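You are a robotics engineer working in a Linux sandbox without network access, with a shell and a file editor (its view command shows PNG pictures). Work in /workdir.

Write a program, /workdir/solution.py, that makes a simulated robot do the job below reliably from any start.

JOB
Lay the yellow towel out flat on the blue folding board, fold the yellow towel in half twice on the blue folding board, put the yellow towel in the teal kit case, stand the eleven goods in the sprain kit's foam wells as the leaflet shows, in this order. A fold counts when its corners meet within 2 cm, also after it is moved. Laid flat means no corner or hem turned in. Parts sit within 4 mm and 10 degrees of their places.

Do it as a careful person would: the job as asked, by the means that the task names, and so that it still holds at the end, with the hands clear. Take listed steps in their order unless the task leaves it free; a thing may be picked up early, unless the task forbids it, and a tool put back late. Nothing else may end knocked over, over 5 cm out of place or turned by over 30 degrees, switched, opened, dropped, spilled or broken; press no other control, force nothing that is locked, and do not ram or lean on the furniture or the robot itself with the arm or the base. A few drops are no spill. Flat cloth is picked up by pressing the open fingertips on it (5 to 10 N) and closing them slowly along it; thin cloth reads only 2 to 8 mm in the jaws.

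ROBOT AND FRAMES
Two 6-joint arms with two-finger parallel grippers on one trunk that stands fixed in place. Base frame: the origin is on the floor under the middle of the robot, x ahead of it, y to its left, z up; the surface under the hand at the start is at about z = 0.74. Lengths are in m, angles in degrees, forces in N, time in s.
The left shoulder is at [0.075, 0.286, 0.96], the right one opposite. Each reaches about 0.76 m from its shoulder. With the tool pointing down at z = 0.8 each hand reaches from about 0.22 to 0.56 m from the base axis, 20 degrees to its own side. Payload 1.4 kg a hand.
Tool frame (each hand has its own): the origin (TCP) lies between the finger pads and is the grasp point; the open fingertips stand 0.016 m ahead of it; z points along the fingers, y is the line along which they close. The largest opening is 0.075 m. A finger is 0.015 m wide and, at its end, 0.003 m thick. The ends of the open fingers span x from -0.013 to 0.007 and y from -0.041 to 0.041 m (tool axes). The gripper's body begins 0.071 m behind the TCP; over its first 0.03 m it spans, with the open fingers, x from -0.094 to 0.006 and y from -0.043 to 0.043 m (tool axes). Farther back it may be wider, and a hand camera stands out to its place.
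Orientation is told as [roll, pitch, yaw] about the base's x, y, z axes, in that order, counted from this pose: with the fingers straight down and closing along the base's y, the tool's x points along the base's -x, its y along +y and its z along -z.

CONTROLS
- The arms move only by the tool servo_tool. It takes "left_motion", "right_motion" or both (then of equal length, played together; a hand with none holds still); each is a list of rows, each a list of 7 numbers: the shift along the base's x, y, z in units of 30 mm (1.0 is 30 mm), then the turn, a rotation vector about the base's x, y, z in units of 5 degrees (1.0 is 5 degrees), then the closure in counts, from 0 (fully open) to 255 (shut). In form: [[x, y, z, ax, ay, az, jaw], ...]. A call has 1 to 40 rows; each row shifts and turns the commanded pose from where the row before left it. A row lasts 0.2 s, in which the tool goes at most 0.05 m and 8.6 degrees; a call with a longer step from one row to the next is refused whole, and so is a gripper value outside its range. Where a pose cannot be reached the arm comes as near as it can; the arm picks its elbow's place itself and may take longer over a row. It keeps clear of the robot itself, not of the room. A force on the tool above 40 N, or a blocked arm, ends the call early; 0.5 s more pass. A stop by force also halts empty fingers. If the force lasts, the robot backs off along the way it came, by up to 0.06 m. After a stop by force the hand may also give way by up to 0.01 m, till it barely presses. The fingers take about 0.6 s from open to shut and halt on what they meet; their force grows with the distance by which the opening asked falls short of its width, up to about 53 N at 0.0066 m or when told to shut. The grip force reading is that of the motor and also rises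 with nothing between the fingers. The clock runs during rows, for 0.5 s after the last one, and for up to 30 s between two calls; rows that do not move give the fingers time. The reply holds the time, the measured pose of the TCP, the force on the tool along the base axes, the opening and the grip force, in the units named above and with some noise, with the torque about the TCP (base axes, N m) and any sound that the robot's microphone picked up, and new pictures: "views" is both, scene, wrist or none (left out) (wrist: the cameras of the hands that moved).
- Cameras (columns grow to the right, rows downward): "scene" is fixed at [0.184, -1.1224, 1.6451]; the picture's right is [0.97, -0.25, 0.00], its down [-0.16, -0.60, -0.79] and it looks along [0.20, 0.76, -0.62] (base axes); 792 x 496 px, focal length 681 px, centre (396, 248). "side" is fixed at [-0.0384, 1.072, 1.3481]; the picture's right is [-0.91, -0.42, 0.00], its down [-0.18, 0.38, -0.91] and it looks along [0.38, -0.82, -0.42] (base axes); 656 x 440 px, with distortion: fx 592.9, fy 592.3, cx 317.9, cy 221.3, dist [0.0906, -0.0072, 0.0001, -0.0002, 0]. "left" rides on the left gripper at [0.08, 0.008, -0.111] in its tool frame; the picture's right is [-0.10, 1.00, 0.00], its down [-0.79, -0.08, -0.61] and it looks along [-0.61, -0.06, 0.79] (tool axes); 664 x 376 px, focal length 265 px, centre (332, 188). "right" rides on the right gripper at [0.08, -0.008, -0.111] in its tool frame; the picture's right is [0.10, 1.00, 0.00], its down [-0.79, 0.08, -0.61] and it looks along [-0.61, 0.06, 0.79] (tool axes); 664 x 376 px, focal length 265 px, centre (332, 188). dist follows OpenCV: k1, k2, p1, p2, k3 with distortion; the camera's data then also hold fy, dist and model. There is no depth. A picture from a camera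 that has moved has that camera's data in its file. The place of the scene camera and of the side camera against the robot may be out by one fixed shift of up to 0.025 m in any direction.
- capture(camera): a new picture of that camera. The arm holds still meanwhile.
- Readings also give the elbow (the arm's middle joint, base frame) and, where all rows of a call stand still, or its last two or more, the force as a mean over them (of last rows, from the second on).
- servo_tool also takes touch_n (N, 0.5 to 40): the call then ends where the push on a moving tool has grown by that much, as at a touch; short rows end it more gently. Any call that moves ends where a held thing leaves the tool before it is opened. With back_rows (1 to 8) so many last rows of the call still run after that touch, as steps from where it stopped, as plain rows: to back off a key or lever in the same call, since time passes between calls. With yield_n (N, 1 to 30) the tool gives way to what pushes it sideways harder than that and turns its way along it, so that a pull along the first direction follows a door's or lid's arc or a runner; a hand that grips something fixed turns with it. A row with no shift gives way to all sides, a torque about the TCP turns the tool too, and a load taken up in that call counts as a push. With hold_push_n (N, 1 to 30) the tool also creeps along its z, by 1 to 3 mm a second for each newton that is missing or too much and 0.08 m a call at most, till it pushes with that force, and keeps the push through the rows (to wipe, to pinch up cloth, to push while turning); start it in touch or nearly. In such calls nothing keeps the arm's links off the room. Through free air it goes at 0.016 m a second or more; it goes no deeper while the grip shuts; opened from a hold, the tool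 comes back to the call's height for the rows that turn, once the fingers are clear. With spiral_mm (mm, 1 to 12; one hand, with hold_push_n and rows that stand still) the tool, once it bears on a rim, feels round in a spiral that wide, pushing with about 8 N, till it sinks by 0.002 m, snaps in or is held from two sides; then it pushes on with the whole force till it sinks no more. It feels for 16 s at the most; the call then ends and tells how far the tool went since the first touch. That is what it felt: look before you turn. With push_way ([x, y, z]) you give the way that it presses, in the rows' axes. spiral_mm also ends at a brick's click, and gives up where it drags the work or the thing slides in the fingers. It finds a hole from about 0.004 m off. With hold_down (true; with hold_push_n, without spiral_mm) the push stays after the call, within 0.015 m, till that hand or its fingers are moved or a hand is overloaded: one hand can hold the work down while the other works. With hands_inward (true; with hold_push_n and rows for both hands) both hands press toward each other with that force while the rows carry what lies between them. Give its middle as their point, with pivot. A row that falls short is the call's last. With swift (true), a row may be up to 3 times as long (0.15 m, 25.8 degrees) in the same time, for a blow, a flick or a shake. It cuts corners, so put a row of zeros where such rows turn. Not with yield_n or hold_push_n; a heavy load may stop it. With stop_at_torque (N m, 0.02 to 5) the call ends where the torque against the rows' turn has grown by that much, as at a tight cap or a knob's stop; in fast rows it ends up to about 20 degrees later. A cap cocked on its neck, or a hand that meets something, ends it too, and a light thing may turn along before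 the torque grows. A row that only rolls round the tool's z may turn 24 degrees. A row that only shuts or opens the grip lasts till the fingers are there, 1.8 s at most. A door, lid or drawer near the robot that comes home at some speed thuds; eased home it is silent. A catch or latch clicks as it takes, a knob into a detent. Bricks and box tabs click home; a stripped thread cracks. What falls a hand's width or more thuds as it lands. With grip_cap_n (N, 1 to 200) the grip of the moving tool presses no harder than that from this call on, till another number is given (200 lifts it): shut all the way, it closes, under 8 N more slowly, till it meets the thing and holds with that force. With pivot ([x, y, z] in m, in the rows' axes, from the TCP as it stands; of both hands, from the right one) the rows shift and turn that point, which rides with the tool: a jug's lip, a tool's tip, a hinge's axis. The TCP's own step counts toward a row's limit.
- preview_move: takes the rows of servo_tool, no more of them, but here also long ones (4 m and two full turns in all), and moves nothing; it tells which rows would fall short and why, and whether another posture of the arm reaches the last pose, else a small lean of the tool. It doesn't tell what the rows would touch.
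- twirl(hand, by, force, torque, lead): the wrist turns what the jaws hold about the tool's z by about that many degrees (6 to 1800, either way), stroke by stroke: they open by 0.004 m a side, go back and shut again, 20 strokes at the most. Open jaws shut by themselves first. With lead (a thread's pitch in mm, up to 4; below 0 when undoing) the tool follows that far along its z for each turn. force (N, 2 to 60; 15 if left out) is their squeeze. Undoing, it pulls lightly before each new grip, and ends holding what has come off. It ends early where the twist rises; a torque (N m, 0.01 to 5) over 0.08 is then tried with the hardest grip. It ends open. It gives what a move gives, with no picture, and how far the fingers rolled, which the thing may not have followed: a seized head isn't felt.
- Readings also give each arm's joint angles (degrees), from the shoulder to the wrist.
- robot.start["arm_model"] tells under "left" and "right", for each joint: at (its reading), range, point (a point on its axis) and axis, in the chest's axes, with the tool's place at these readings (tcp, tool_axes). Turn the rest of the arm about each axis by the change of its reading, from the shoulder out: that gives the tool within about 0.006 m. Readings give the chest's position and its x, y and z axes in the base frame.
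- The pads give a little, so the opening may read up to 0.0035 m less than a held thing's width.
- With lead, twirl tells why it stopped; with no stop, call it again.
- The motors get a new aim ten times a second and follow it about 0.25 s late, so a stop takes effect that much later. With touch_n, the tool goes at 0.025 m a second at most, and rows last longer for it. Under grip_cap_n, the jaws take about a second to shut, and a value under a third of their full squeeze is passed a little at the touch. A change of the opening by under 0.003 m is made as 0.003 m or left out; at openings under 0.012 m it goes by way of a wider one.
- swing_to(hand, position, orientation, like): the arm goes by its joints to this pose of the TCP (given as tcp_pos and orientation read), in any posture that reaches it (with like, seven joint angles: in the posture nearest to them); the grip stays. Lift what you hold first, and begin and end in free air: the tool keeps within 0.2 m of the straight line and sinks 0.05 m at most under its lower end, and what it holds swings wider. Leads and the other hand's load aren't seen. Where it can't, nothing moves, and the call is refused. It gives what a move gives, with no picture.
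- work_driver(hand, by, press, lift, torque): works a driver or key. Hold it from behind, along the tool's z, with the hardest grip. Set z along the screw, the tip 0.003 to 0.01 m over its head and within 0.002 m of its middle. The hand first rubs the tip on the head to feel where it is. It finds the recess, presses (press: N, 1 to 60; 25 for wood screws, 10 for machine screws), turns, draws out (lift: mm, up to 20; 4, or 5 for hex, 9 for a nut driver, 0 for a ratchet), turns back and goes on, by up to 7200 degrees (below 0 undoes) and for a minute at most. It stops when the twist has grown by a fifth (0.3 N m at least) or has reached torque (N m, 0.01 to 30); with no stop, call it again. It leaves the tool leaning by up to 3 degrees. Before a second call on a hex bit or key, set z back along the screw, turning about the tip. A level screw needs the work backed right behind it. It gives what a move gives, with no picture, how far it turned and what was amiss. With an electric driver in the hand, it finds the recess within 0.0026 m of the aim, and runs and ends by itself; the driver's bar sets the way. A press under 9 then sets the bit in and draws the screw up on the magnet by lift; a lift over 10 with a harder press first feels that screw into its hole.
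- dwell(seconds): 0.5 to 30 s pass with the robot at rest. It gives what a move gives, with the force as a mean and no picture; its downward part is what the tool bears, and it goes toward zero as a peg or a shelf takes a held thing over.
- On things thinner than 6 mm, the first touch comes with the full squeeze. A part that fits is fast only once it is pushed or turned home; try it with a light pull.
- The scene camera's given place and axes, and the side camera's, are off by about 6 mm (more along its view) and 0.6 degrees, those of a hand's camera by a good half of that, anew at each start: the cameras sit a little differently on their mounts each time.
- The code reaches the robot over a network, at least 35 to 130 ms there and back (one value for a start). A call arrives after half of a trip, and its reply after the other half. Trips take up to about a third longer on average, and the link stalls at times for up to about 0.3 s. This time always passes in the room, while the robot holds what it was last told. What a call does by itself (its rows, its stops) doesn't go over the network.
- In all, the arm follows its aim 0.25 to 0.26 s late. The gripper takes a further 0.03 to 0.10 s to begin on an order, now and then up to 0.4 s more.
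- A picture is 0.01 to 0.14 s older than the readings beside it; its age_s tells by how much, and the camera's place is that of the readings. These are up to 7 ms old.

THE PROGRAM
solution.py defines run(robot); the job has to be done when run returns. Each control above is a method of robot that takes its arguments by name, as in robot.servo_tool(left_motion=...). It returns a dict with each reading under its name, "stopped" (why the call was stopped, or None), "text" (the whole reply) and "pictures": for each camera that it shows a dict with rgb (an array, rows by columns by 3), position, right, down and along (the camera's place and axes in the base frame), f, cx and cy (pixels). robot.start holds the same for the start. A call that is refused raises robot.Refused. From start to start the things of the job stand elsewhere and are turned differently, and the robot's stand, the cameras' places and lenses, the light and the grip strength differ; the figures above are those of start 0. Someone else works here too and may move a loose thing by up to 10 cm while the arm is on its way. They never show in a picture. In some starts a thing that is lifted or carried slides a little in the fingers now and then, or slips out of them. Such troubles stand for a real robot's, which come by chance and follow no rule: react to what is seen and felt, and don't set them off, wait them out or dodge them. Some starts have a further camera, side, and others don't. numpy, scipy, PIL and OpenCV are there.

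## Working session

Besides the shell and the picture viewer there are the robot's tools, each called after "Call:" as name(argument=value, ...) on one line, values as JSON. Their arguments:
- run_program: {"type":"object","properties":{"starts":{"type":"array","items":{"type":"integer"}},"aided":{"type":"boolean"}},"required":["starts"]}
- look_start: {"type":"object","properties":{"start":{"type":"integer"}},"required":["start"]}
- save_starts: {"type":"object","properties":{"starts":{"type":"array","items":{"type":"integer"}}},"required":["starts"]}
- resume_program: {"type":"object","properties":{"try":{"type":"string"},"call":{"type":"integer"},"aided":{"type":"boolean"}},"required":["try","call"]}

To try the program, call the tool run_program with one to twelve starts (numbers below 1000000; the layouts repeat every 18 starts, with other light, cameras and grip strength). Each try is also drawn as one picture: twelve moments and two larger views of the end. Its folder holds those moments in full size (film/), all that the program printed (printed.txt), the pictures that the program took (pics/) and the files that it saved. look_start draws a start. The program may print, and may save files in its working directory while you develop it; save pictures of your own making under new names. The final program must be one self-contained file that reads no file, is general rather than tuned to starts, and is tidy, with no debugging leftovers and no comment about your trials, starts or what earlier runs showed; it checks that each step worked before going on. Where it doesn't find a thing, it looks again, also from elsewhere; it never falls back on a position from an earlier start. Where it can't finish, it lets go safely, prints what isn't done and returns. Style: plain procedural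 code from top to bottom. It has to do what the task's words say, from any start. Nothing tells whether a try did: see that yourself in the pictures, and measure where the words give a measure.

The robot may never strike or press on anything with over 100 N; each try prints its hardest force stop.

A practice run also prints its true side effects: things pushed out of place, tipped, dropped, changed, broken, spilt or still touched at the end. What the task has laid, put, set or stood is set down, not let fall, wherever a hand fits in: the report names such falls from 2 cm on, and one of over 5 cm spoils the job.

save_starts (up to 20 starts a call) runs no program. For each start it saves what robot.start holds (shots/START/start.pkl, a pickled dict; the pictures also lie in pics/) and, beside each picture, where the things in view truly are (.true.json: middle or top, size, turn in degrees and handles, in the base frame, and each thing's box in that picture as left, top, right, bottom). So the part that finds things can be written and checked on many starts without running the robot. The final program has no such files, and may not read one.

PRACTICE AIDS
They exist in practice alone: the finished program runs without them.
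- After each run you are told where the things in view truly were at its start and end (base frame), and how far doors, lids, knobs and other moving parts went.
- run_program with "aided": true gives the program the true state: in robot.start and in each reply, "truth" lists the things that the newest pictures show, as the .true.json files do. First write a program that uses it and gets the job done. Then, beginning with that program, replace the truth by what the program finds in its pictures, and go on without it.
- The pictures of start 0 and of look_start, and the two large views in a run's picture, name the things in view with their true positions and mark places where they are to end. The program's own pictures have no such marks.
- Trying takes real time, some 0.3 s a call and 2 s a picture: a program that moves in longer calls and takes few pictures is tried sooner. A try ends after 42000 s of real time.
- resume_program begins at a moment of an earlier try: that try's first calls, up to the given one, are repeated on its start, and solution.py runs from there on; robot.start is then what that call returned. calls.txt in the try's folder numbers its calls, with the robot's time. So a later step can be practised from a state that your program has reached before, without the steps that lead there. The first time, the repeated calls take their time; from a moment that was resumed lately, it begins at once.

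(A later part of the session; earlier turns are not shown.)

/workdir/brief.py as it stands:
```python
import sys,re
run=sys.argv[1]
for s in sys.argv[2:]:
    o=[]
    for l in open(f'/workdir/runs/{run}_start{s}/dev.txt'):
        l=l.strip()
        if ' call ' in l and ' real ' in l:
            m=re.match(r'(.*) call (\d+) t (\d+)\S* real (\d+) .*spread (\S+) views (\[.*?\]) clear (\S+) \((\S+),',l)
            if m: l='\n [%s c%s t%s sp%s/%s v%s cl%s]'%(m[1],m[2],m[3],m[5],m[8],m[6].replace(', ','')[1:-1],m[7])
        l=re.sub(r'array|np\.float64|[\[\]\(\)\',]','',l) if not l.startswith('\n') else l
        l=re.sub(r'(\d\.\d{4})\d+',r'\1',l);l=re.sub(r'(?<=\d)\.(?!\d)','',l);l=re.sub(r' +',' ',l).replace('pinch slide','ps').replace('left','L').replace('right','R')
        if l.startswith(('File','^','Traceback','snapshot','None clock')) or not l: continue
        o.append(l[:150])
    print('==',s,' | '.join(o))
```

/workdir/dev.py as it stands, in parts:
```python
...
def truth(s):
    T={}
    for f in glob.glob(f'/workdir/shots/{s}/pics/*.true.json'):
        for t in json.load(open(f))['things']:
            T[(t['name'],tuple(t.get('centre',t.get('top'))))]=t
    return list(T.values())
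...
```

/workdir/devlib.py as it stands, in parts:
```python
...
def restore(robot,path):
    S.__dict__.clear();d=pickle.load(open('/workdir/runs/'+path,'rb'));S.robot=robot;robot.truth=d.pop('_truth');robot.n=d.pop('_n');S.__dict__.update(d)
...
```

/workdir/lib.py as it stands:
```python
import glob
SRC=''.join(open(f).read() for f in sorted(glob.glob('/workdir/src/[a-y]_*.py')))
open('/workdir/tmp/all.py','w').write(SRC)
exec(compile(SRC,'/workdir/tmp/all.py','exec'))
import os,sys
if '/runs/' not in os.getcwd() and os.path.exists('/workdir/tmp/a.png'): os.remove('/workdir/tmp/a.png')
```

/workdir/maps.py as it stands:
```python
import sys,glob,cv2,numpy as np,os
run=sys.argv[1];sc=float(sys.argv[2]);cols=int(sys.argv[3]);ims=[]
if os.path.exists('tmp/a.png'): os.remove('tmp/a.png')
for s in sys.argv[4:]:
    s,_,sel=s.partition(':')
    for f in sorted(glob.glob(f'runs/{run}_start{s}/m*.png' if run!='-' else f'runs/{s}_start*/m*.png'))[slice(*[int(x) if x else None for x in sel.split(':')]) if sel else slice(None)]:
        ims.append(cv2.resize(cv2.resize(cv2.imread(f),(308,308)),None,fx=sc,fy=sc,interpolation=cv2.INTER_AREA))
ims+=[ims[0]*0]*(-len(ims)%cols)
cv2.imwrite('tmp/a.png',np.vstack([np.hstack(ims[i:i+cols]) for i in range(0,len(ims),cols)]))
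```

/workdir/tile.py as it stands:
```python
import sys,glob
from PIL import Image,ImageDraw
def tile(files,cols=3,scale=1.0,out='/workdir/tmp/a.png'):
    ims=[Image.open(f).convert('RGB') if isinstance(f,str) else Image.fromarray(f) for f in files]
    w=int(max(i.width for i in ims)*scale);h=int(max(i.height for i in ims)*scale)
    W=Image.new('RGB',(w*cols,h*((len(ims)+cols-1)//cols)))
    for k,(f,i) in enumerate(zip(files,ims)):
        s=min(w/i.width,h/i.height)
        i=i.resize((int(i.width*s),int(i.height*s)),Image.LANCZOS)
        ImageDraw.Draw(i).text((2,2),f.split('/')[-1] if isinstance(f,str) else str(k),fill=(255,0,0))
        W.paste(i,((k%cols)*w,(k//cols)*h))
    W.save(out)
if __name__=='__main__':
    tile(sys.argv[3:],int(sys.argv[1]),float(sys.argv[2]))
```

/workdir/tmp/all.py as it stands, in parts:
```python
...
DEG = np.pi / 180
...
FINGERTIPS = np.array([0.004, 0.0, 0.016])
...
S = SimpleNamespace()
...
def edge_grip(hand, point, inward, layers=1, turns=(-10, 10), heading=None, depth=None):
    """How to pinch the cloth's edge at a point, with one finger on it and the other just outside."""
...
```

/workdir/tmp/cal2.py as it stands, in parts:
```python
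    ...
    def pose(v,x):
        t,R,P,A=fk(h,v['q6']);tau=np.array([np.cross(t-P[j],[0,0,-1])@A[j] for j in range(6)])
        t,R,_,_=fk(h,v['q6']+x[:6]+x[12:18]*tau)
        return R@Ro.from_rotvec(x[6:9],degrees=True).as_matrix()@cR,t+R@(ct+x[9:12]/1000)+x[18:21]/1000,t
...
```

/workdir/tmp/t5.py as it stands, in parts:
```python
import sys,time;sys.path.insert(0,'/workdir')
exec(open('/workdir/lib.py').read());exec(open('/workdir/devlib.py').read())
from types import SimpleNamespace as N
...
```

```bash
cd /workdir; python3 brief.py 010 3 5 6 7 8 11; python3 maps.py 010 1 4 0
```

```text
== 3 
 [whole 0 c6 t13 sp0.42/0.43 v10 cl1.00] | ps -2.5 0.4 tilt 8 0.0052 | 
 [tail c15 t48 sp0.43/0.39 v1 cl0.36] | ps 1.7 7.5 tilt 50 0.0052 | C L 61 200 0.0049 R 27 55 0.0052 | 
 [apex c27 t84 sp0.26/0.29 v1 cl0.87] | ps -5.9 -2 tilt 8 0.006 | B L 81 131 0.006 R 24 75 0.0049 | span 0.2290 | 
 [whole 0 c46 t145 sp0.61/0.61 v101 cl1.00] | ps -3.8 0.3 tilt 8 0.0047 | 
 [tail c57 t179 sp0.66/0.63 v11 cl0.46] | ps 1.4 4.5 tilt 40 0.0036 | C L 61 122 0.0047 R 23 196 0.0036 | 
 [apex c70 t211 sp0.41/0.52 v1 cl0.81] | ps -3.8 1.4 tilt 8 0.0039 | B L 15 48 0.0039 R 16 202 0.0034 | span 0.2277 | 
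 [whole 0 c91 t269 sp0.91/0.91 v1111 cl1.00] | ps -6 -7 3.1 1.4 tilt 8 23 0.0023 0.0036 | pair L 18 256 0.0023 R 30 239 0.0036 | try: job | ~~~^^ | shape=lay_flat;S.flat=1;snapshot;first_foldshape;give_up_grips | give_up_grips | ~~~~~~~~~~~~~^^ | if S.replyclock>250 and not hasattrSflat: raise Stuckdev time | <run_path>.Stuck: dev time | L_tcp_pos: 0.5192 0.4236 0.8611 | L_orientation: -7.7 -3.7 91.9 | L_force: -0.3 0.5 -3.1 | L_moment: -0.01 -0.12 -0.04 | L_gripper_width: 0.026 | L_finger_force: 0
== 5 
 [whole 0 c6 t15 sp0.35/0.34 v11 cl1.00] | ps -2.4 0.4 tilt 8 0.006 | 
 [tail c17 t50 sp0.37/0.51 v11 cl0.59] | ps -0.2 3.5 tilt 23 0.0047 | C L 61 103 0.0042 R 20 115 0.0047 | 
 [apex c30 t88 sp0.37/0.4 v1 cl0.86] | ps -4.9 2.2 tilt 8 0.0055 | B L 18 53 0.0055 R 17 111 0.0047 | span 0.2245 | 
 [whole 0 c47 t137 sp0.82/0.81 v11 cl1.00] | ps -3.2 -0.5 2.6 -0.2 tilt 8 8 0.0021 0.0034 | pair L 16 265 0.0021 R 20 188 0.0034 | 
 [whole 1 c70 t201 sp1.01/1.0 v101 cl1.00] | ps -7.4 -1.8 -0.1 -6 tilt 8 8 0.0078 0.0034 | pair L 18 251 0.0078 R 15 248 0.0034 | missed: the towel slipped or the arm was stopped stopped in row 22 L hand: the held thing L the tool; the commanded pose is now the measured one 0.0 0 | 
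 [whole 0 c95 t269 sp0.35/0.34 v11111 cl0.70] | ps -2.4 -0.8 tilt 8 0.006 | 
 [tail c106 t305 sp0.59/0.65 v11 cl0.67] | ps -1.8 3.3 tilt 8 0.0049 | C L 15 143 0.0034 R 22 167 0.0049 | 
 [apex c119 t344 sp0.42/0.46 v1 cl0.86] | ps -0.3 -1.3 tilt 8 0.0018 | B L 14 33 0.0018 R 20 218 0.0047 | span 0.2136 | try: job | ~~~^^ | shape=lay_flat;S.flat=1;snapshot;first_foldshape;give_up_grips | give_up_grips | ~~~~~~~~~~~~~^^ | if S.replyclock>250 and not hasattrSflat: raise Stuckdev time | <run_path>.Stuck: dev time | L_tcp_pos: 0.5632 0.2538 0.8658 | L_orientation: -8.3 0.4 89.1 | L_force: -1.8 0.4 -2.3 | L_moment: -0.02 -0.05 -0.04 | L_gripper_width: 0.0265 | L_finger_force: 0
== 6 
 [whole 0 c6 t12 sp0.38/0.37 v11 cl1.00] | ps 3 -2.5 tilt 28 0.0067 | 
 [tail c23 t56 sp0.34/0.33 v11111 cl0.69] | ps -1.4 3.2 tilt 38 0.0042 | C L 33 224 0.0032 R 31 67 0.0042 | 
 [apex c35 t85 sp0.19/0.28 v1 cl0.75] | pinch missed 0.0 None | missed: the fingers closed on nothing None 0.0 0.0034 | 
 [whole 0 c60 t121 sp0.28/0.3 v1111 cl1.00] | ps -1.4 0.6 tilt 8 0.0053 | 
 [tail c71 t154 sp0.44/0.48 v11 cl0.88] | pinch missed 0.0 None | missed: the fingers closed on nothing None 0.005 0.0 | 
 [whole 0 c93 t193 sp0.50/0.51 v11111 cl0.99] | ps -10.6 3.1 tilt 8 0.0071 | 
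 [tail c102 t224 sp0.14/0.3 v1 cl0.64] | ps -7.8 3.3 tilt 50 0.0044 | C L 64 120 0.0063 R 24 114 0.0044 | 
 [apex c115 t257 sp0.22/0.29 v1 cl0.84] | pinch missed 0.0 None | missed: the fingers closed on nothing None 0.0 0.0042 | try: job | ~~~^^ | shape=lay_flat;S.flat=1;snapshot;first_foldshape;give_up_grips | give_up_grips | ~~~~~~~~~~~~~^^ | if S.replyclock>250 and not hasattrSflat: raise Stuckdev time | <run_path>.Stuck: dev time | L_tcp_pos: 0.3856 0.2244 0.7714 | L_orientation: -0.2 -1.6 38.5 | L_force: -0.2 3.8 6.2 | L_moment: -0.23 -0.07 -0.12 | L_gripper_width: 0.0 | L_finger_force: 42.1
== 7 
 [whole 0 c6 t13 sp0.40/0.41 v10 cl1.00] | ps -4.5 0 tilt 8 0.0054 | 
 [tail c21 t62 sp0.40/0.35 v1111 cl0.48] | missed: the towel hangs too short None 0.0036 0.0749 | 
 [whole 0 c32 t85 sp0.34/0.34 v101 cl1.00] | ps -5.1 -0.5 tilt 8 0.0065 | 
 [tail c45 t124 sp0.49/0.46 v111 cl0.48] | ps -3.3 1.2 tilt 50 0.0032 | C L 64 118 0.005 R 23 183 0.0032 | 
 [apex c58 t158 sp0.44/0.54 v1 cl0.75] | ps -2.4 0.5 tilt 8 0.005 | B L 12 146 0.005 R 19 114 0.0032 | span 0.2552 | 
 [whole 1 c79 t212 sp1.02/1.0 v1111 cl1.00] | ps -3.3 -3.9 2.6 -1.7 tilt 8 18 0.0022 0.0036 | pair L 15 251 0.0022 R 23 247 0.0036 | missed: the towel slipped or the arm was stopped stopped in row 22 L hand: the held thing L the tool; the commanded pose is now the measured one 0.0 0 | 
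 [whole 0 c98 t272 sp0.22/0.23 v11 cl0.99] | ps -4 4.1 tilt 5 0.0068 | 
 [tail c107 t305 sp0.08/0.27 v1 cl0.66] | missed: the towel hangs too short None 0.004 0.0749 | try: job | ~~~^^ | shape=lay_flat;S.flat=1;snapshot;first_foldshape;give_up_grips | give_up_grips | ~~~~~~~~~~~~~^^ | if S.replyclock>250 and not hasattrSflat: raise Stuckdev time | <run_path>.Stuck: dev time | L_tcp_pos: 0.3369 0.5684 0.783 | L_orientation: 5.3 -9.5 0.7 | L_force: -2.7 -3.6 1.8 | L_moment: -0.25 0.0 -0.03 | L_gripper_width: 0.004 | L_finger_force: 50.1 | l
== 8 
 [whole 0 c6 t14 sp0.35/0.34 v11 cl1.00] | ps -3 -0.5 tilt 8 0.0072 | 
 [tail c15 t46 sp0.14/0.36 v1 cl0.29] | missed: the towel hangs too short None 0.0072 0.0749 | 
 [whole 0 c26 t67 sp0.41/0.41 v111 cl1.00] | ps -2.5 -2.7 tilt 8 0.0048 | 
 [tail c37 t103 sp0.52/0.58 v11 cl0.77] | ps -2.8 -1.3 tilt 23 0.0043 | C L 14 77 0.0041 R 16 112 0.0043 | 
 [apex c52 t143 sp0.57/0.62 v11 cl0.83] | pinch missed 0.0 None | missed: the fingers closed on nothing None 0.0 0.0019 | 
 [whole 0 c78 t176 sp0.61/0.63 v10111 cl0.76] | pinch missed 0.0 0.0 None | missed: the fingers closed on nothing None 0.0 0.0 | 
 [whole 0 c91 t204 sp0.62/0.63 v11 cl1.00] | ps -8.1 -5.8 -6.6 4.2 tilt 8 50 0.0072 0.0048 | pair L 19 97 0.0072 R 18 145 0.0048 | 
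 [whole 0 c111 t259 sp0.85/0.84 v111 cl1.00] | ps -1.5 0.7 -0.9 -11 tilt 8 8 0.0036 0.0034 | pair L 15 145 0.0036 R 12 176 0.0034 | try: job | ~~~^^ | shape=lay_flat;S.flat=1;snapshot;first_foldshape;give_up_grips | give_up_grips | ~~~~~~~~~~~~~^^ | if S.replyclock>250 and not hasattrSflat: raise Stuckdev time | <run_path>.Stuck: dev time | L_tcp_pos: 0.5233 0.3564 0.8687 | L_orientation: -12.2 1.4 92.5 | L_force: -1.0 0.2 -3.3 | L_moment: -0.03 -0.07 -0.09 | L_gripper_width: 0.0264 | L_finger_force:
== 11 
 [whole 0 c8 t17 sp0.40/0.41 v111 cl1.00] | ps -3.8 1 tilt 8 0.0019 | 
 [tail c17 t43 sp0.18/0.33 v1 cl0.68] | missed: the towel hangs too short None 0.0019 0.075 | 
 [whole 0 c28 t65 sp0.31/0.33 v111 cl1.00] | pinch missed 0.0 None | missed: the fingers closed on nothing None 0.0 0.075 | 
 [whole 0 c42 t96 sp0.31/0.33 v111 cl1.00] | pinch missed 0.0 None | missed: the fingers closed on nothing None 0.0 0.075 | 
 [whole 0 c56 t124 sp0.31/0.33 v111 cl1.00] | pinch missed 0.0 None | missed: the fingers closed on nothing None 0.0 0.075 | 
 [whole 0 c70 t150 sp0.32/0.33 v111 cl1.00] | ps -3.1 -4.2 tilt 8 0.0039 | 
 [tail c81 t180 sp0.28/0.38 v1 cl0.83] | ps -0.7 2.8 tilt 33 0.0022 | C L 35 207 0.0029 R 14 97 0.0022 | 
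 [apex c96 t213 sp0.41/0.5 v11 cl0.86] | ps -2.9 0.2 tilt 8 0.0034 | B L 14 111 0.0034 R 13 113 0.0022 | span 0.2252 | 
 [whole 1 c115 t266 sp1.00/1.0 v111 cl1.00] | ps -3 -3.5 -0.5 -0.3 tilt 8 13 0.0034 0.0021 | pair L 18 244 0.0034 R 20 241 0.0021 | try: job | ~~~^^ | shape=lay_flat;S.flat=1;snapshot;first_foldshape;give_up_grips | give_up_grips | ~~~~~~~~~~~~~^^ | if S.replyclock>250 and not hasattrSflat: raise Stuckdev time | <run_path>.Stuck: dev time | L_tcp_pos: 0.5183 0.3689 0.8704 | L_orientation: -11.8 0.2 89.2 | L_force: -0.2 0.6 -2.2 | L_moment: -0.04 -0.08 -0.02 | L_gripper_width: 0.0262 | L_finger_force:
```

View /workdir/tmp/a.png

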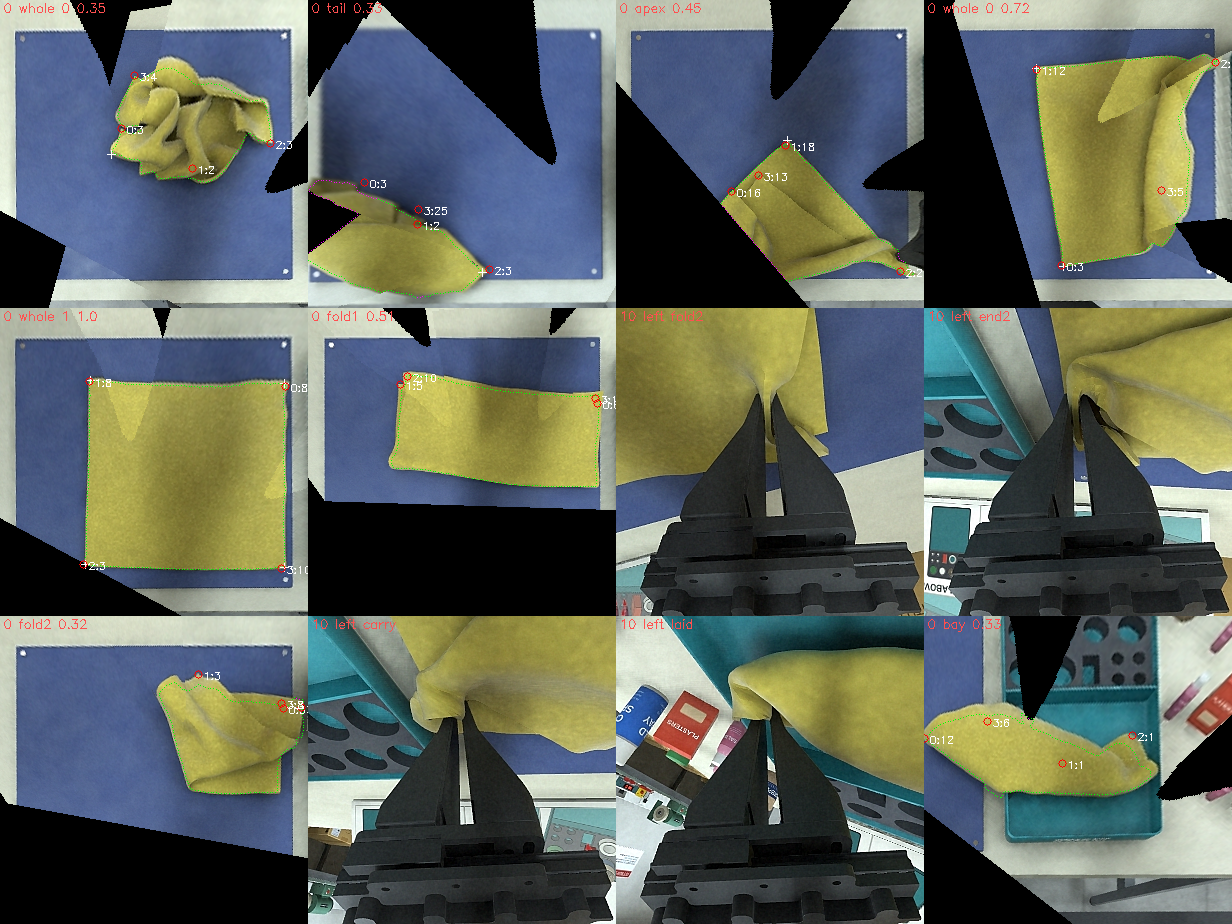

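```bash
cd /workdir; python3 maps.py 010 0.8 6 9 10; cp tmp/a.png tmp/b.png; python3 maps.py 010 0.62 9 1 3 4 5 6
```

```text
(no output)
```

View /workdir/tmp/b.png

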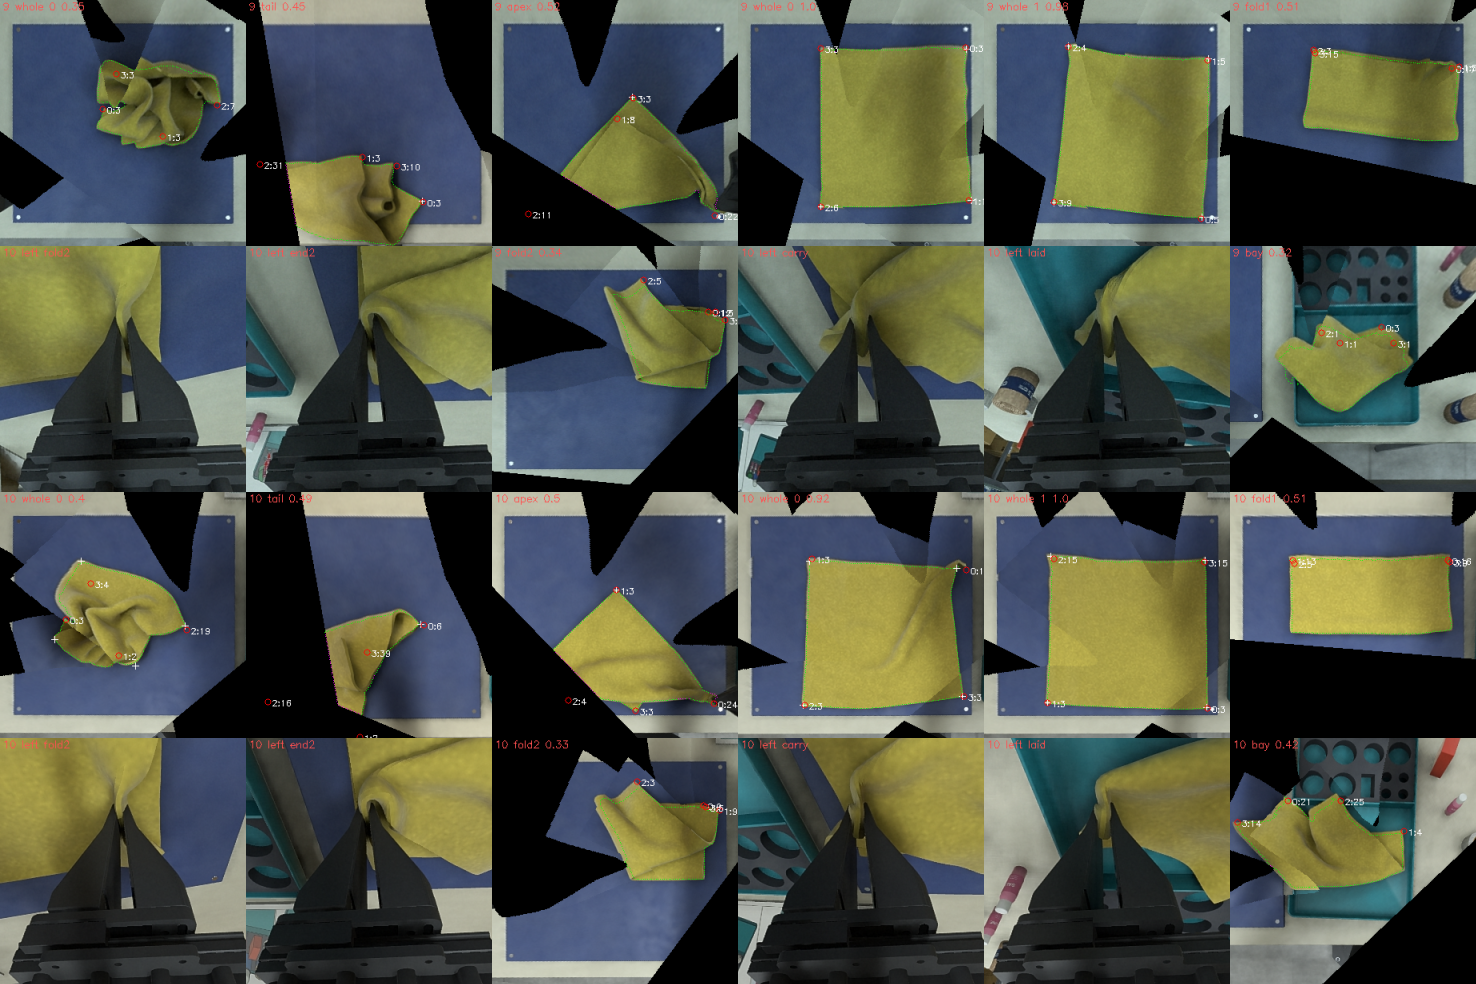

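View /workdir/tmp/a.png

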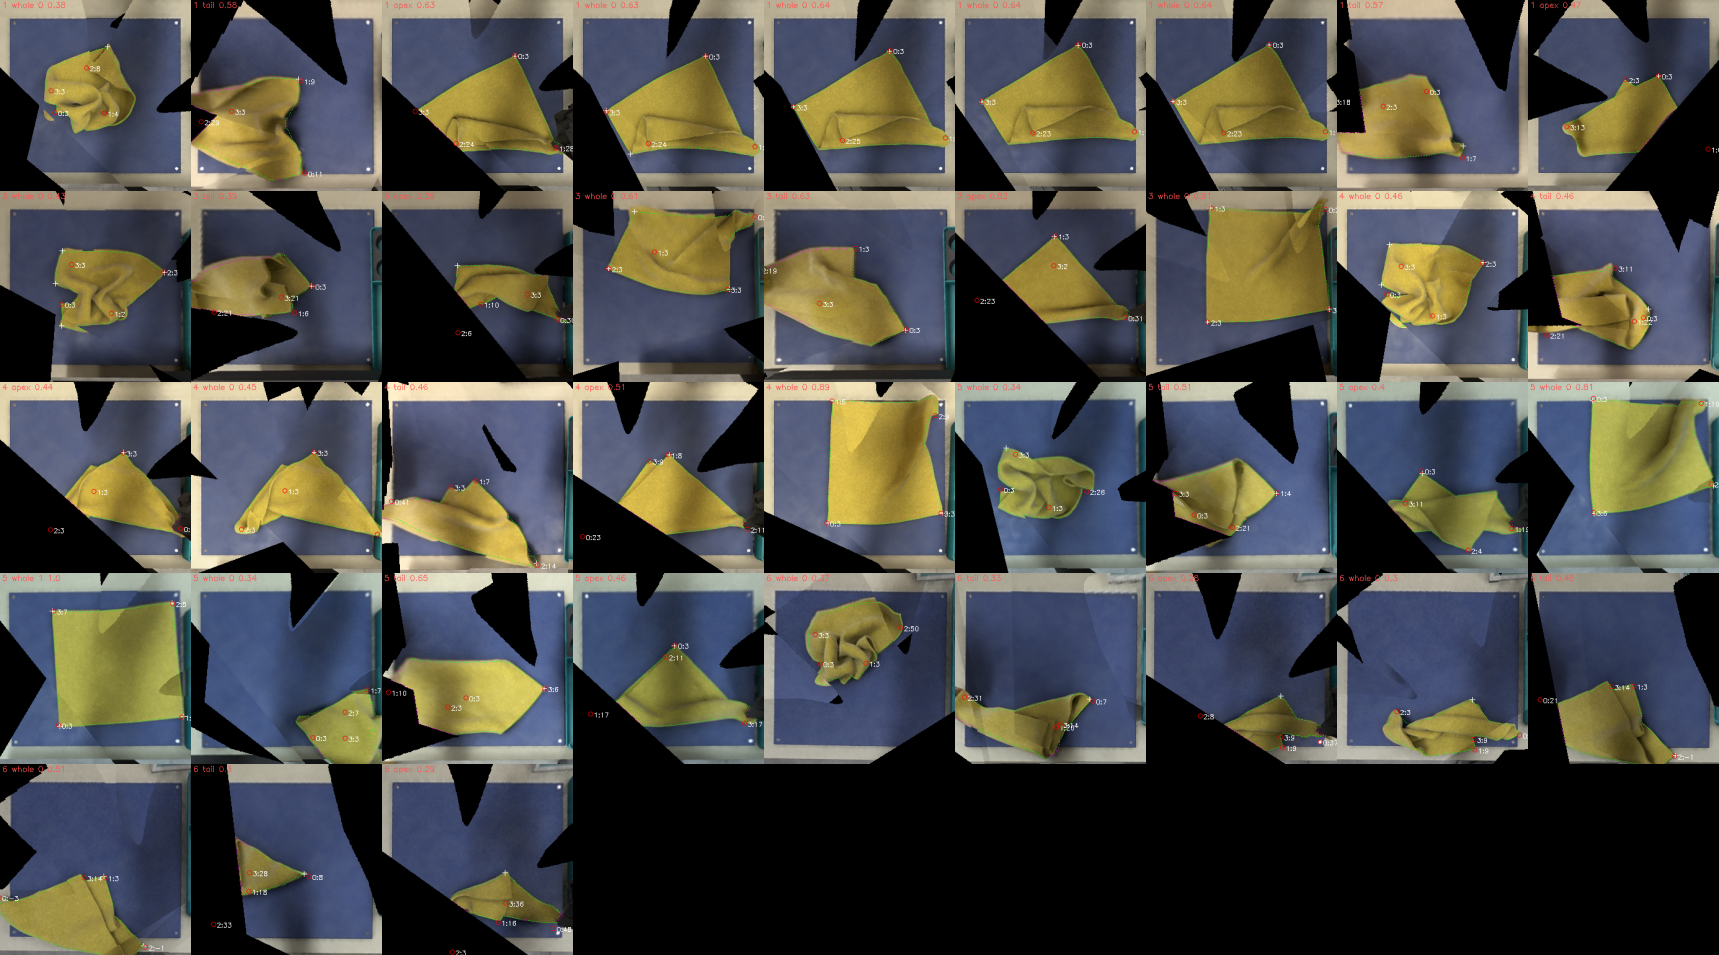

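```bash
cd /workdir; cat harness.py; cat calls.py; python3 brief.py 010 10 9 0; tail -45 runs/010_start10/calls.txt | cut -c1-90
```

```text
import pickle,time,json
class Rec:
    """dev only: logs calls"""
    def __init__(s,robot):
        s.r=robot;s.start=robot.start;s.Refused=robot.Refused;s.n=0;s.f=open('log.pkl','wb');pickle.dump(('start',{},robot.start),s.f);s.t0=time.time();s.truth=robot.start.get('truth')
    def __getattr__(s,name):
        def call(**kw):
            r=getattr(s.r,name)(**kw);s.n+=1
            q=dict(r);q['real']=time.time()-s.t0
            if r.get('truth'): s.truth=r['truth']
            pickle.dump((name,kw,q),s.f);s.f.flush()
            if r.get('stopped'): print('   call',s.n,'stopped:',r['stopped'])
            return r
        return call
def readlog(path):
    out=[]
    with open(path,'rb') as f:
        while True:
            try: out.append(pickle.load(f))
            except EOFError: return out
import sys;sys.path.insert(0,'/workdir')
from harness import *
import numpy as np
np.set_printoptions(precision=3,suppress=True,linewidth=200)
L=readlog(f'runs/{sys.argv[1]}/log.pkl')
for i,(n,kw,r) in enumerate(L):
    if int(sys.argv[2])<=i<=int(sys.argv[3]):
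        if 'clock' not in r: print(i,n,kw);continue
        hs=[h for h in('left','right') if h+'_motion' in kw or kw.get('hand')==h]
        print(i,'t%.1f'%r['clock'],*[f"{h[0]}{len(kw.get(h+'_motion',[]))} {np.array(r[h+'_tcp_pos'])} w{r[h+'_gripper_width']*1000:.1f} F{r[h+'_force']}" for h in hs],[k for k in kw if 'motion' not in k] or '',(r['stopped'] or '')[:60])
== 10 
 [whole 0 c6 t14 sp0.39/0.4 v11 cl1.00] | ps -1.2 -1.6 tilt 8 0.0034 | 
 [tail c15 t47 sp0.21/0.49 v1 cl0.68] | ps 5.3 8.3 tilt 53 0.0024 | C L 64 207 0.0029 R 19 96 0.0024 | 
 [apex c28 t82 sp0.42/0.5 v1 cl0.79] | ps 0.8 0.3 tilt 8 0.0036 | B L 12 207 0.0036 R 16 138 0.0023 | span 0.2526 | 
 [whole 0 c45 t138 sp0.92/0.92 v11 cl1.00] | ps -5.3 -5.5 1.3 0.6 tilt 8 28 0.0028 0.0014 | pair L 14 249 0.0028 R 17 244 0.0014 | 
 [whole 1 c63 t188 sp1.00/1.0 v11 cl1.00] | ps 2.3 -0.9 -2.4 -4.7 tilt 23 8 0.0037 0.0034 | fold L 17 249 0.0034 R 10 242 0.0037 | goals 0.547 0.463 0.544 0.169 0.403 0.178 0.842 | 0.417 0.455 0.836 | 0.543 0.459 0.758 | 0.534 0.166 0.761 | ends {L: 0.531 0.441 R: 0.528 0.185} {L: -0.0216 R: 0.0159} 0.529 0.443 0.762 0.528 0.185 0.761 | 
 [fold1 c81 t230 sp0.51/0.51 v1 cl1.00] | GAPS 1 8 10 288 291 291 294 rect 0.144 0.298 sides 0.137 0.293 0.139 0.301 | ps -4.8 -2.6 tilt 10 0.0038 | fold2 L 61 76 0.0038 | end 0.488 0.186 0.485 0.192 0.771 | 
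 [fold2 c97 t260 sp0.31/0.33 v11 cl1.00] | GAPS 2 6 27 32 133 137 164 rect 0.225 0.165 sides 0.125 0.156 0.152 0.147 | ps -5.8 -0.1 tilt 13 0.0062 | carry L 68 82 0.0062 | 
 [bay c115 t295 sp0.41/0.42 v11 cl0.99] | GAPS 3 99 104 133 199 225 313 rect 0.171 0.308 sides 0.07 0.308 0.155 0.207
== 9 
 [whole 0 c6 t16 sp0.34/0.35 v11 cl1.00] | ps 6.1 -1.5 tilt 8 0.0025 | 
 [tail c17 t55 sp0.38/0.45 v11 cl0.84] | ps -2.1 0.7 tilt 28 0.0036 | C L 34 200 0.0025 R 18 89 0.0036 | 
 [apex c30 t89 sp0.42/0.52 v0 cl0.81] | ps -1.6 2.4 tilt 8 0.0045 | B L 12 27 0.0045 R 17 236 0.0036 | span 0.2360 | 
 [whole 0 c47 t145 sp0.99/1.0 v11 cl0.99] | ps -0.4 -1.7 0.9 -2 tilt 8 13 0.002 0.0022 | pair L 16 244 0.002 R 13 246 0.0022 | 
 [whole 1 c66 t201 sp0.98/0.98 v11 cl1.00] | ps 2.5 -5.4 -1.7 -2.1 tilt 13 8 0.0025 0.0025 | fold L 22 254 0.0025 R 17 251 0.0025 | goals 0.594 0.375 0.563 0.106 0.418 0.123 0.831 | 0.557 0.101 0.751 | 0.591 0.374 0.75  | 0.441 0.378 0.854 | ends {L: 0.576 0.358 R: 0.548 0.12 } {L: -0.0189 R: 0.0119} 0.572 0.357 0.76 0.546 0.121 0.758 | 
 [fold1 c86 t255 sp0.49/0.51 v11 cl1.00] | GAPS 1 14 18 258 262 270 274 rect 0.286 0.148 sides 0.141 0.272 0.144 0.293 | ps -5.7 -4.7 tilt 10 0.0056 | fold2 L 70 93 0.0056 | end 0.487 0.12 0.484 0.125 0.766 | 
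 [fold2 c102 t295 sp0.31/0.34 v11 cl1.00] | GAPS 2 15 23 36 136 148 170 rect 0.223 0.168 sides 0.127 0.165 0.176 0.119 | ps -4.1 2 tilt 13 0.0084 | carry L 76 83 0.0084 | 
 [bay c118 t326 sp0.29/0.32 v11 cl1.00] | GAPS 3 36 40 84 100 113 136 rect 0.16 0.211 sides 0.186 0.102 0.151 0.15 
== 0 
 [whole 0 c6 t14 sp0.34/0.35 v11 cl1.00] | ps -4.1 1.1 tilt 8 0.0044 | 
 [tail c17 t49 sp0.32/0.33 v10 cl0.61] | ps 6.9 8 tilt 25 0.003 | C L 90 144 0.0042 R 33 96 0.003 | 
 [apex c29 t84 sp0.35/0.45 v1 cl0.79] | ps 8.9 0.6 tilt 8 0.003 | B L 14 54 0.003 R 29 227 0.0029 | span 0.2228 | 
 [whole 0 c46 t133 sp0.75/0.72 v11 cl1.00] | ps 16.3 2.2 18.7 10 tilt 20 38 0.0032 0.0027 | pair L 7 248 0.0032 R 26 171 0.0027 | 
 [whole 1 c64 t190 sp1.01/1.0 v11 cl1.00] | ps -2.2 -9 0.2 -0.6 tilt 8 8 0.0025 0.0034 | fold L 18 256 0.0034 R 13 243 0.0025 | goals 0.566 0.292 0.547 -0.001 0.543 -0.005 0.753 |  0.564 0.292 0.754 |  0.437 0.295 0.827 |  0.416 0.023 0.845 | ends {L: 0.549 0.276 R: 0.531 0.008} {L: -0.0174 R: 0.0075} 0.551 0.274 0.763 0.529 0.008 0.758 | 
 [fold1 c84 t244 sp0.51/0.51 v11 cl1.00] | GAPS 1 15 16 284 289 293 297 rect 0.309 0.148 sides 0.136 0.288 0.143 0.313 | ps -3.7 -1.1 tilt 10 0.0055 | fold2 L 69 76 0.0055 | end 0.478 0.011 0.479 0.017 0.767 | 
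 [fold2 c100 t273 sp0.32/0.32 v11 cl0.99] | GAPS 2 10 28 31 131 137 162 rect 0.221 0.159 sides 0.143 0.197 0.161 0.131 | ps 3.4 1.3 tilt 21 0.0034 | carry L 59 61 0.0034 | 
 [bay c114 t302 sp0.32/0.33 v1 cl1.00] | GAPS 3 98 112 130 211 218 311 rect 0.127 0.334 sides 0.072 0.298 0 0.348
71 208.0 s capture
72 211.4 s servo_tool
73 211.5 s capture
74 211.9 s capture
75 215.6 s servo_tool
76 216.9 s servo_tool
77 219.3 s servo_tool
78 222.2 s servo_tool
79 228.4 s servo_tool
80 230.7 s servo_tool
81 230.7 s capture
82 233.7 s servo_tool
83 233.8 s capture
84 236.2 s servo_tool
85 237.3 s servo_tool
86 241.6 s servo_tool
87 243.2 s servo_tool
88 243.3 s capture
89 243.3 s capture
90 248.0 s servo_tool
91 248.0 s capture
92 253.8 s servo_tool
93 255.9 s servo_tool
94 258.8 s servo_tool
95 258.9 s capture
96 260.8 s servo_tool
97 260.8 s capture
98 264.8 s servo_tool
99 264.9 s capture
100 267.5 s servo_tool
101 268.7 s servo_tool
102 275.7 s servo_tool
103 276.8 s servo_tool
104 279.2 s servo_tool
105 280.8 s servo_tool
106 280.8 s capture
107 280.9 s capture
108 286.8 s servo_tool
109 286.8 s capture
110 288.2 s servo_tool
111 290.5 s servo_tool
112 293.3 s servo_tool
113 293.4 s capture
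114 295.8 s servo_tool
115 295.8 s capture
```

```bash
cd /workdir; cat > tmp/t1.py <<'EOF'
import sys;sys.path.insert(0,'/workdir')
exec(open('/workdir/lib.py').read());exec(open('/workdir/devlib.py').read())
class R: pass
restore(R(),'010_start10/snap063.pkl')
g=edge_grip('left',np.array([.48,.46]),-np.pi/2,2)
for s in (1,-1): print(g.pose[0]+g.pose[1]@(FINGERTIPS+[0,s*g.width/2,0]))
print(S.limits['left']/DEG,S.limits['right']/DEG, S.x[:6])
import json
from dev import *
for s in range(18):
    T={t['name']:t for t in truth(s)}
    b=[t for n,t in T.items() if 'board' in n][0];c=[t for n,t in T.items() if 'case' in n][0]
    print(s,{k:v for k,v in b.items() if k in('middle','top','turn')},{k:v for k,v in c.items() if k in('middle','top','turn')})
EOF
python3 tmp/t1.py 2>&1 | cut -c1-200; cat dev.py | head -30
```

```text
[0.48  0.467 0.755]
[0.48  0.423 0.751]
[[-173.  -88.  -88.  -88.  -88. -118.]
 [ 148.  118.   85.   88.   88.  118.]] [[-148.  -88.  -88.  -88.  -88. -118.]
 [ 173.  118.   85.   88.   88.  118.]] [ 0.453  0.351  0.003  0.452  0.009 -0.035]
0 {'top': [0.455, 0.2, 0.746]} {}
1 {'top': [0.405, 0.25, 0.746]} {}
2 {'top': [0.455, 0.35, 0.746]} {}
3 {'top': [0.355, 0.35, 0.746]} {}
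4 {'top': [0.405, 0.25, 0.746]} {}
5 {'top': [0.405, 0.2, 0.746]} {}
6 {'top': [0.455, 0.3, 0.746]} {}
7 {'top': [0.355, 0.35, 0.746]} {}
8 {'top': [0.355, 0.25, 0.746]} {}
9 {'top': [0.455, 0.3, 0.746]} {}
10 {'top': [0.455, 0.35, 0.746]} {}
11 {'top': [0.355, 0.3, 0.746]} {}
12 {'top': [0.405, 0.25, 0.746]} {}
13 {'top': [0.455, 0.25, 0.746]} {}
14 {'top': [0.455, 0.3, 0.746]} {}
15 {'top': [0.355, 0.3, 0.746]} {}
16 {'top': [0.405, 0.25, 0.746]} {}
17 {'top': [0.405, 0.35, 0.746]} {}
import pickle,json,glob,numpy as np,cv2
from PIL import Image
from tile import tile
np.set_printoptions(precision=4,suppress=True,linewidth=170)
def start(s): return pickle.load(open(f'/workdir/shots/{s}/start.pkl','rb'))
def truth(s):
    T={}
    for f in glob.glob(f'/workdir/shots/{s}/pics/*.true.json'):
        for t in json.load(open(f))['things']:
            T[(t['name'],tuple(t.get('centre',t.get('top'))))]=t
    return list(T.values())
def show(a,out='/workdir/tmp/a.png'): Image.fromarray(np.clip(a,0,255).astype(np.uint8)).save(out)
COL=[(220,0,0),(0,150,0),(0,0,230),(200,130,0),(160,0,160),(0,160,160),(0,0,0),(120,120,120)]*3
def plot(series,w=380,h=260,title='',line=False,equal=False):
    P=np.vstack([np.c_[x,y] for x,y in series]);lo,hi=P.min(0),P.max(0);m=(hi-lo)*.06+1e-9;lo=lo-m;hi=hi+m
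    if equal:
        sc=max((hi-lo)/[w,h]);c=(hi+lo)/2;lo=c-sc*np.array([w,h])/2;hi=c+sc*np.array([w,h])/2
    im=np.full((h,w,3),255,np.uint8);f=lambda x,y:(int((x-lo[0])/(hi[0]-lo[0])*w),int(h-(y-lo[1])/(hi[1]-lo[1])*h))
    for a in(0,1):
        st=10**np.floor(np.log10((hi[a]-lo[a])/2.5));st*=1 if (hi[a]-lo[a])/st<7 else 2 if (hi[a]-lo[a])/st<14 else 5
        for t in np.arange(np.ceil(lo[a]/st)*st,hi[a],st):
            p,q=(f(t,lo[1]),f(t,hi[1])) if a==0 else (f(lo[0],t),f(hi[0],t))
            cv2.line(im,p,q,(225,225,225) if abs(t)>1e-9 else (170,170,170),1);cv2.putText(im,'%.4g'%round(t,8),(p[0]+1,p[1]-2),0,.33,(0,0,0))
    for k,(x,y) in enumerate(series):
        pts=[f(a,b) for a,b in zip(x,y)]
        for p in pts: cv2.circle(im,p,2,COL[k],-1)
        if line: cv2.polylines(im,[np.array(pts)],False,COL[k])
    cv2.putText(im,title,(40,12),0,.45,(0,0,0));cv2.rectangle(im,(0,0),(w-1,h-1),(0,0,0));return im
```

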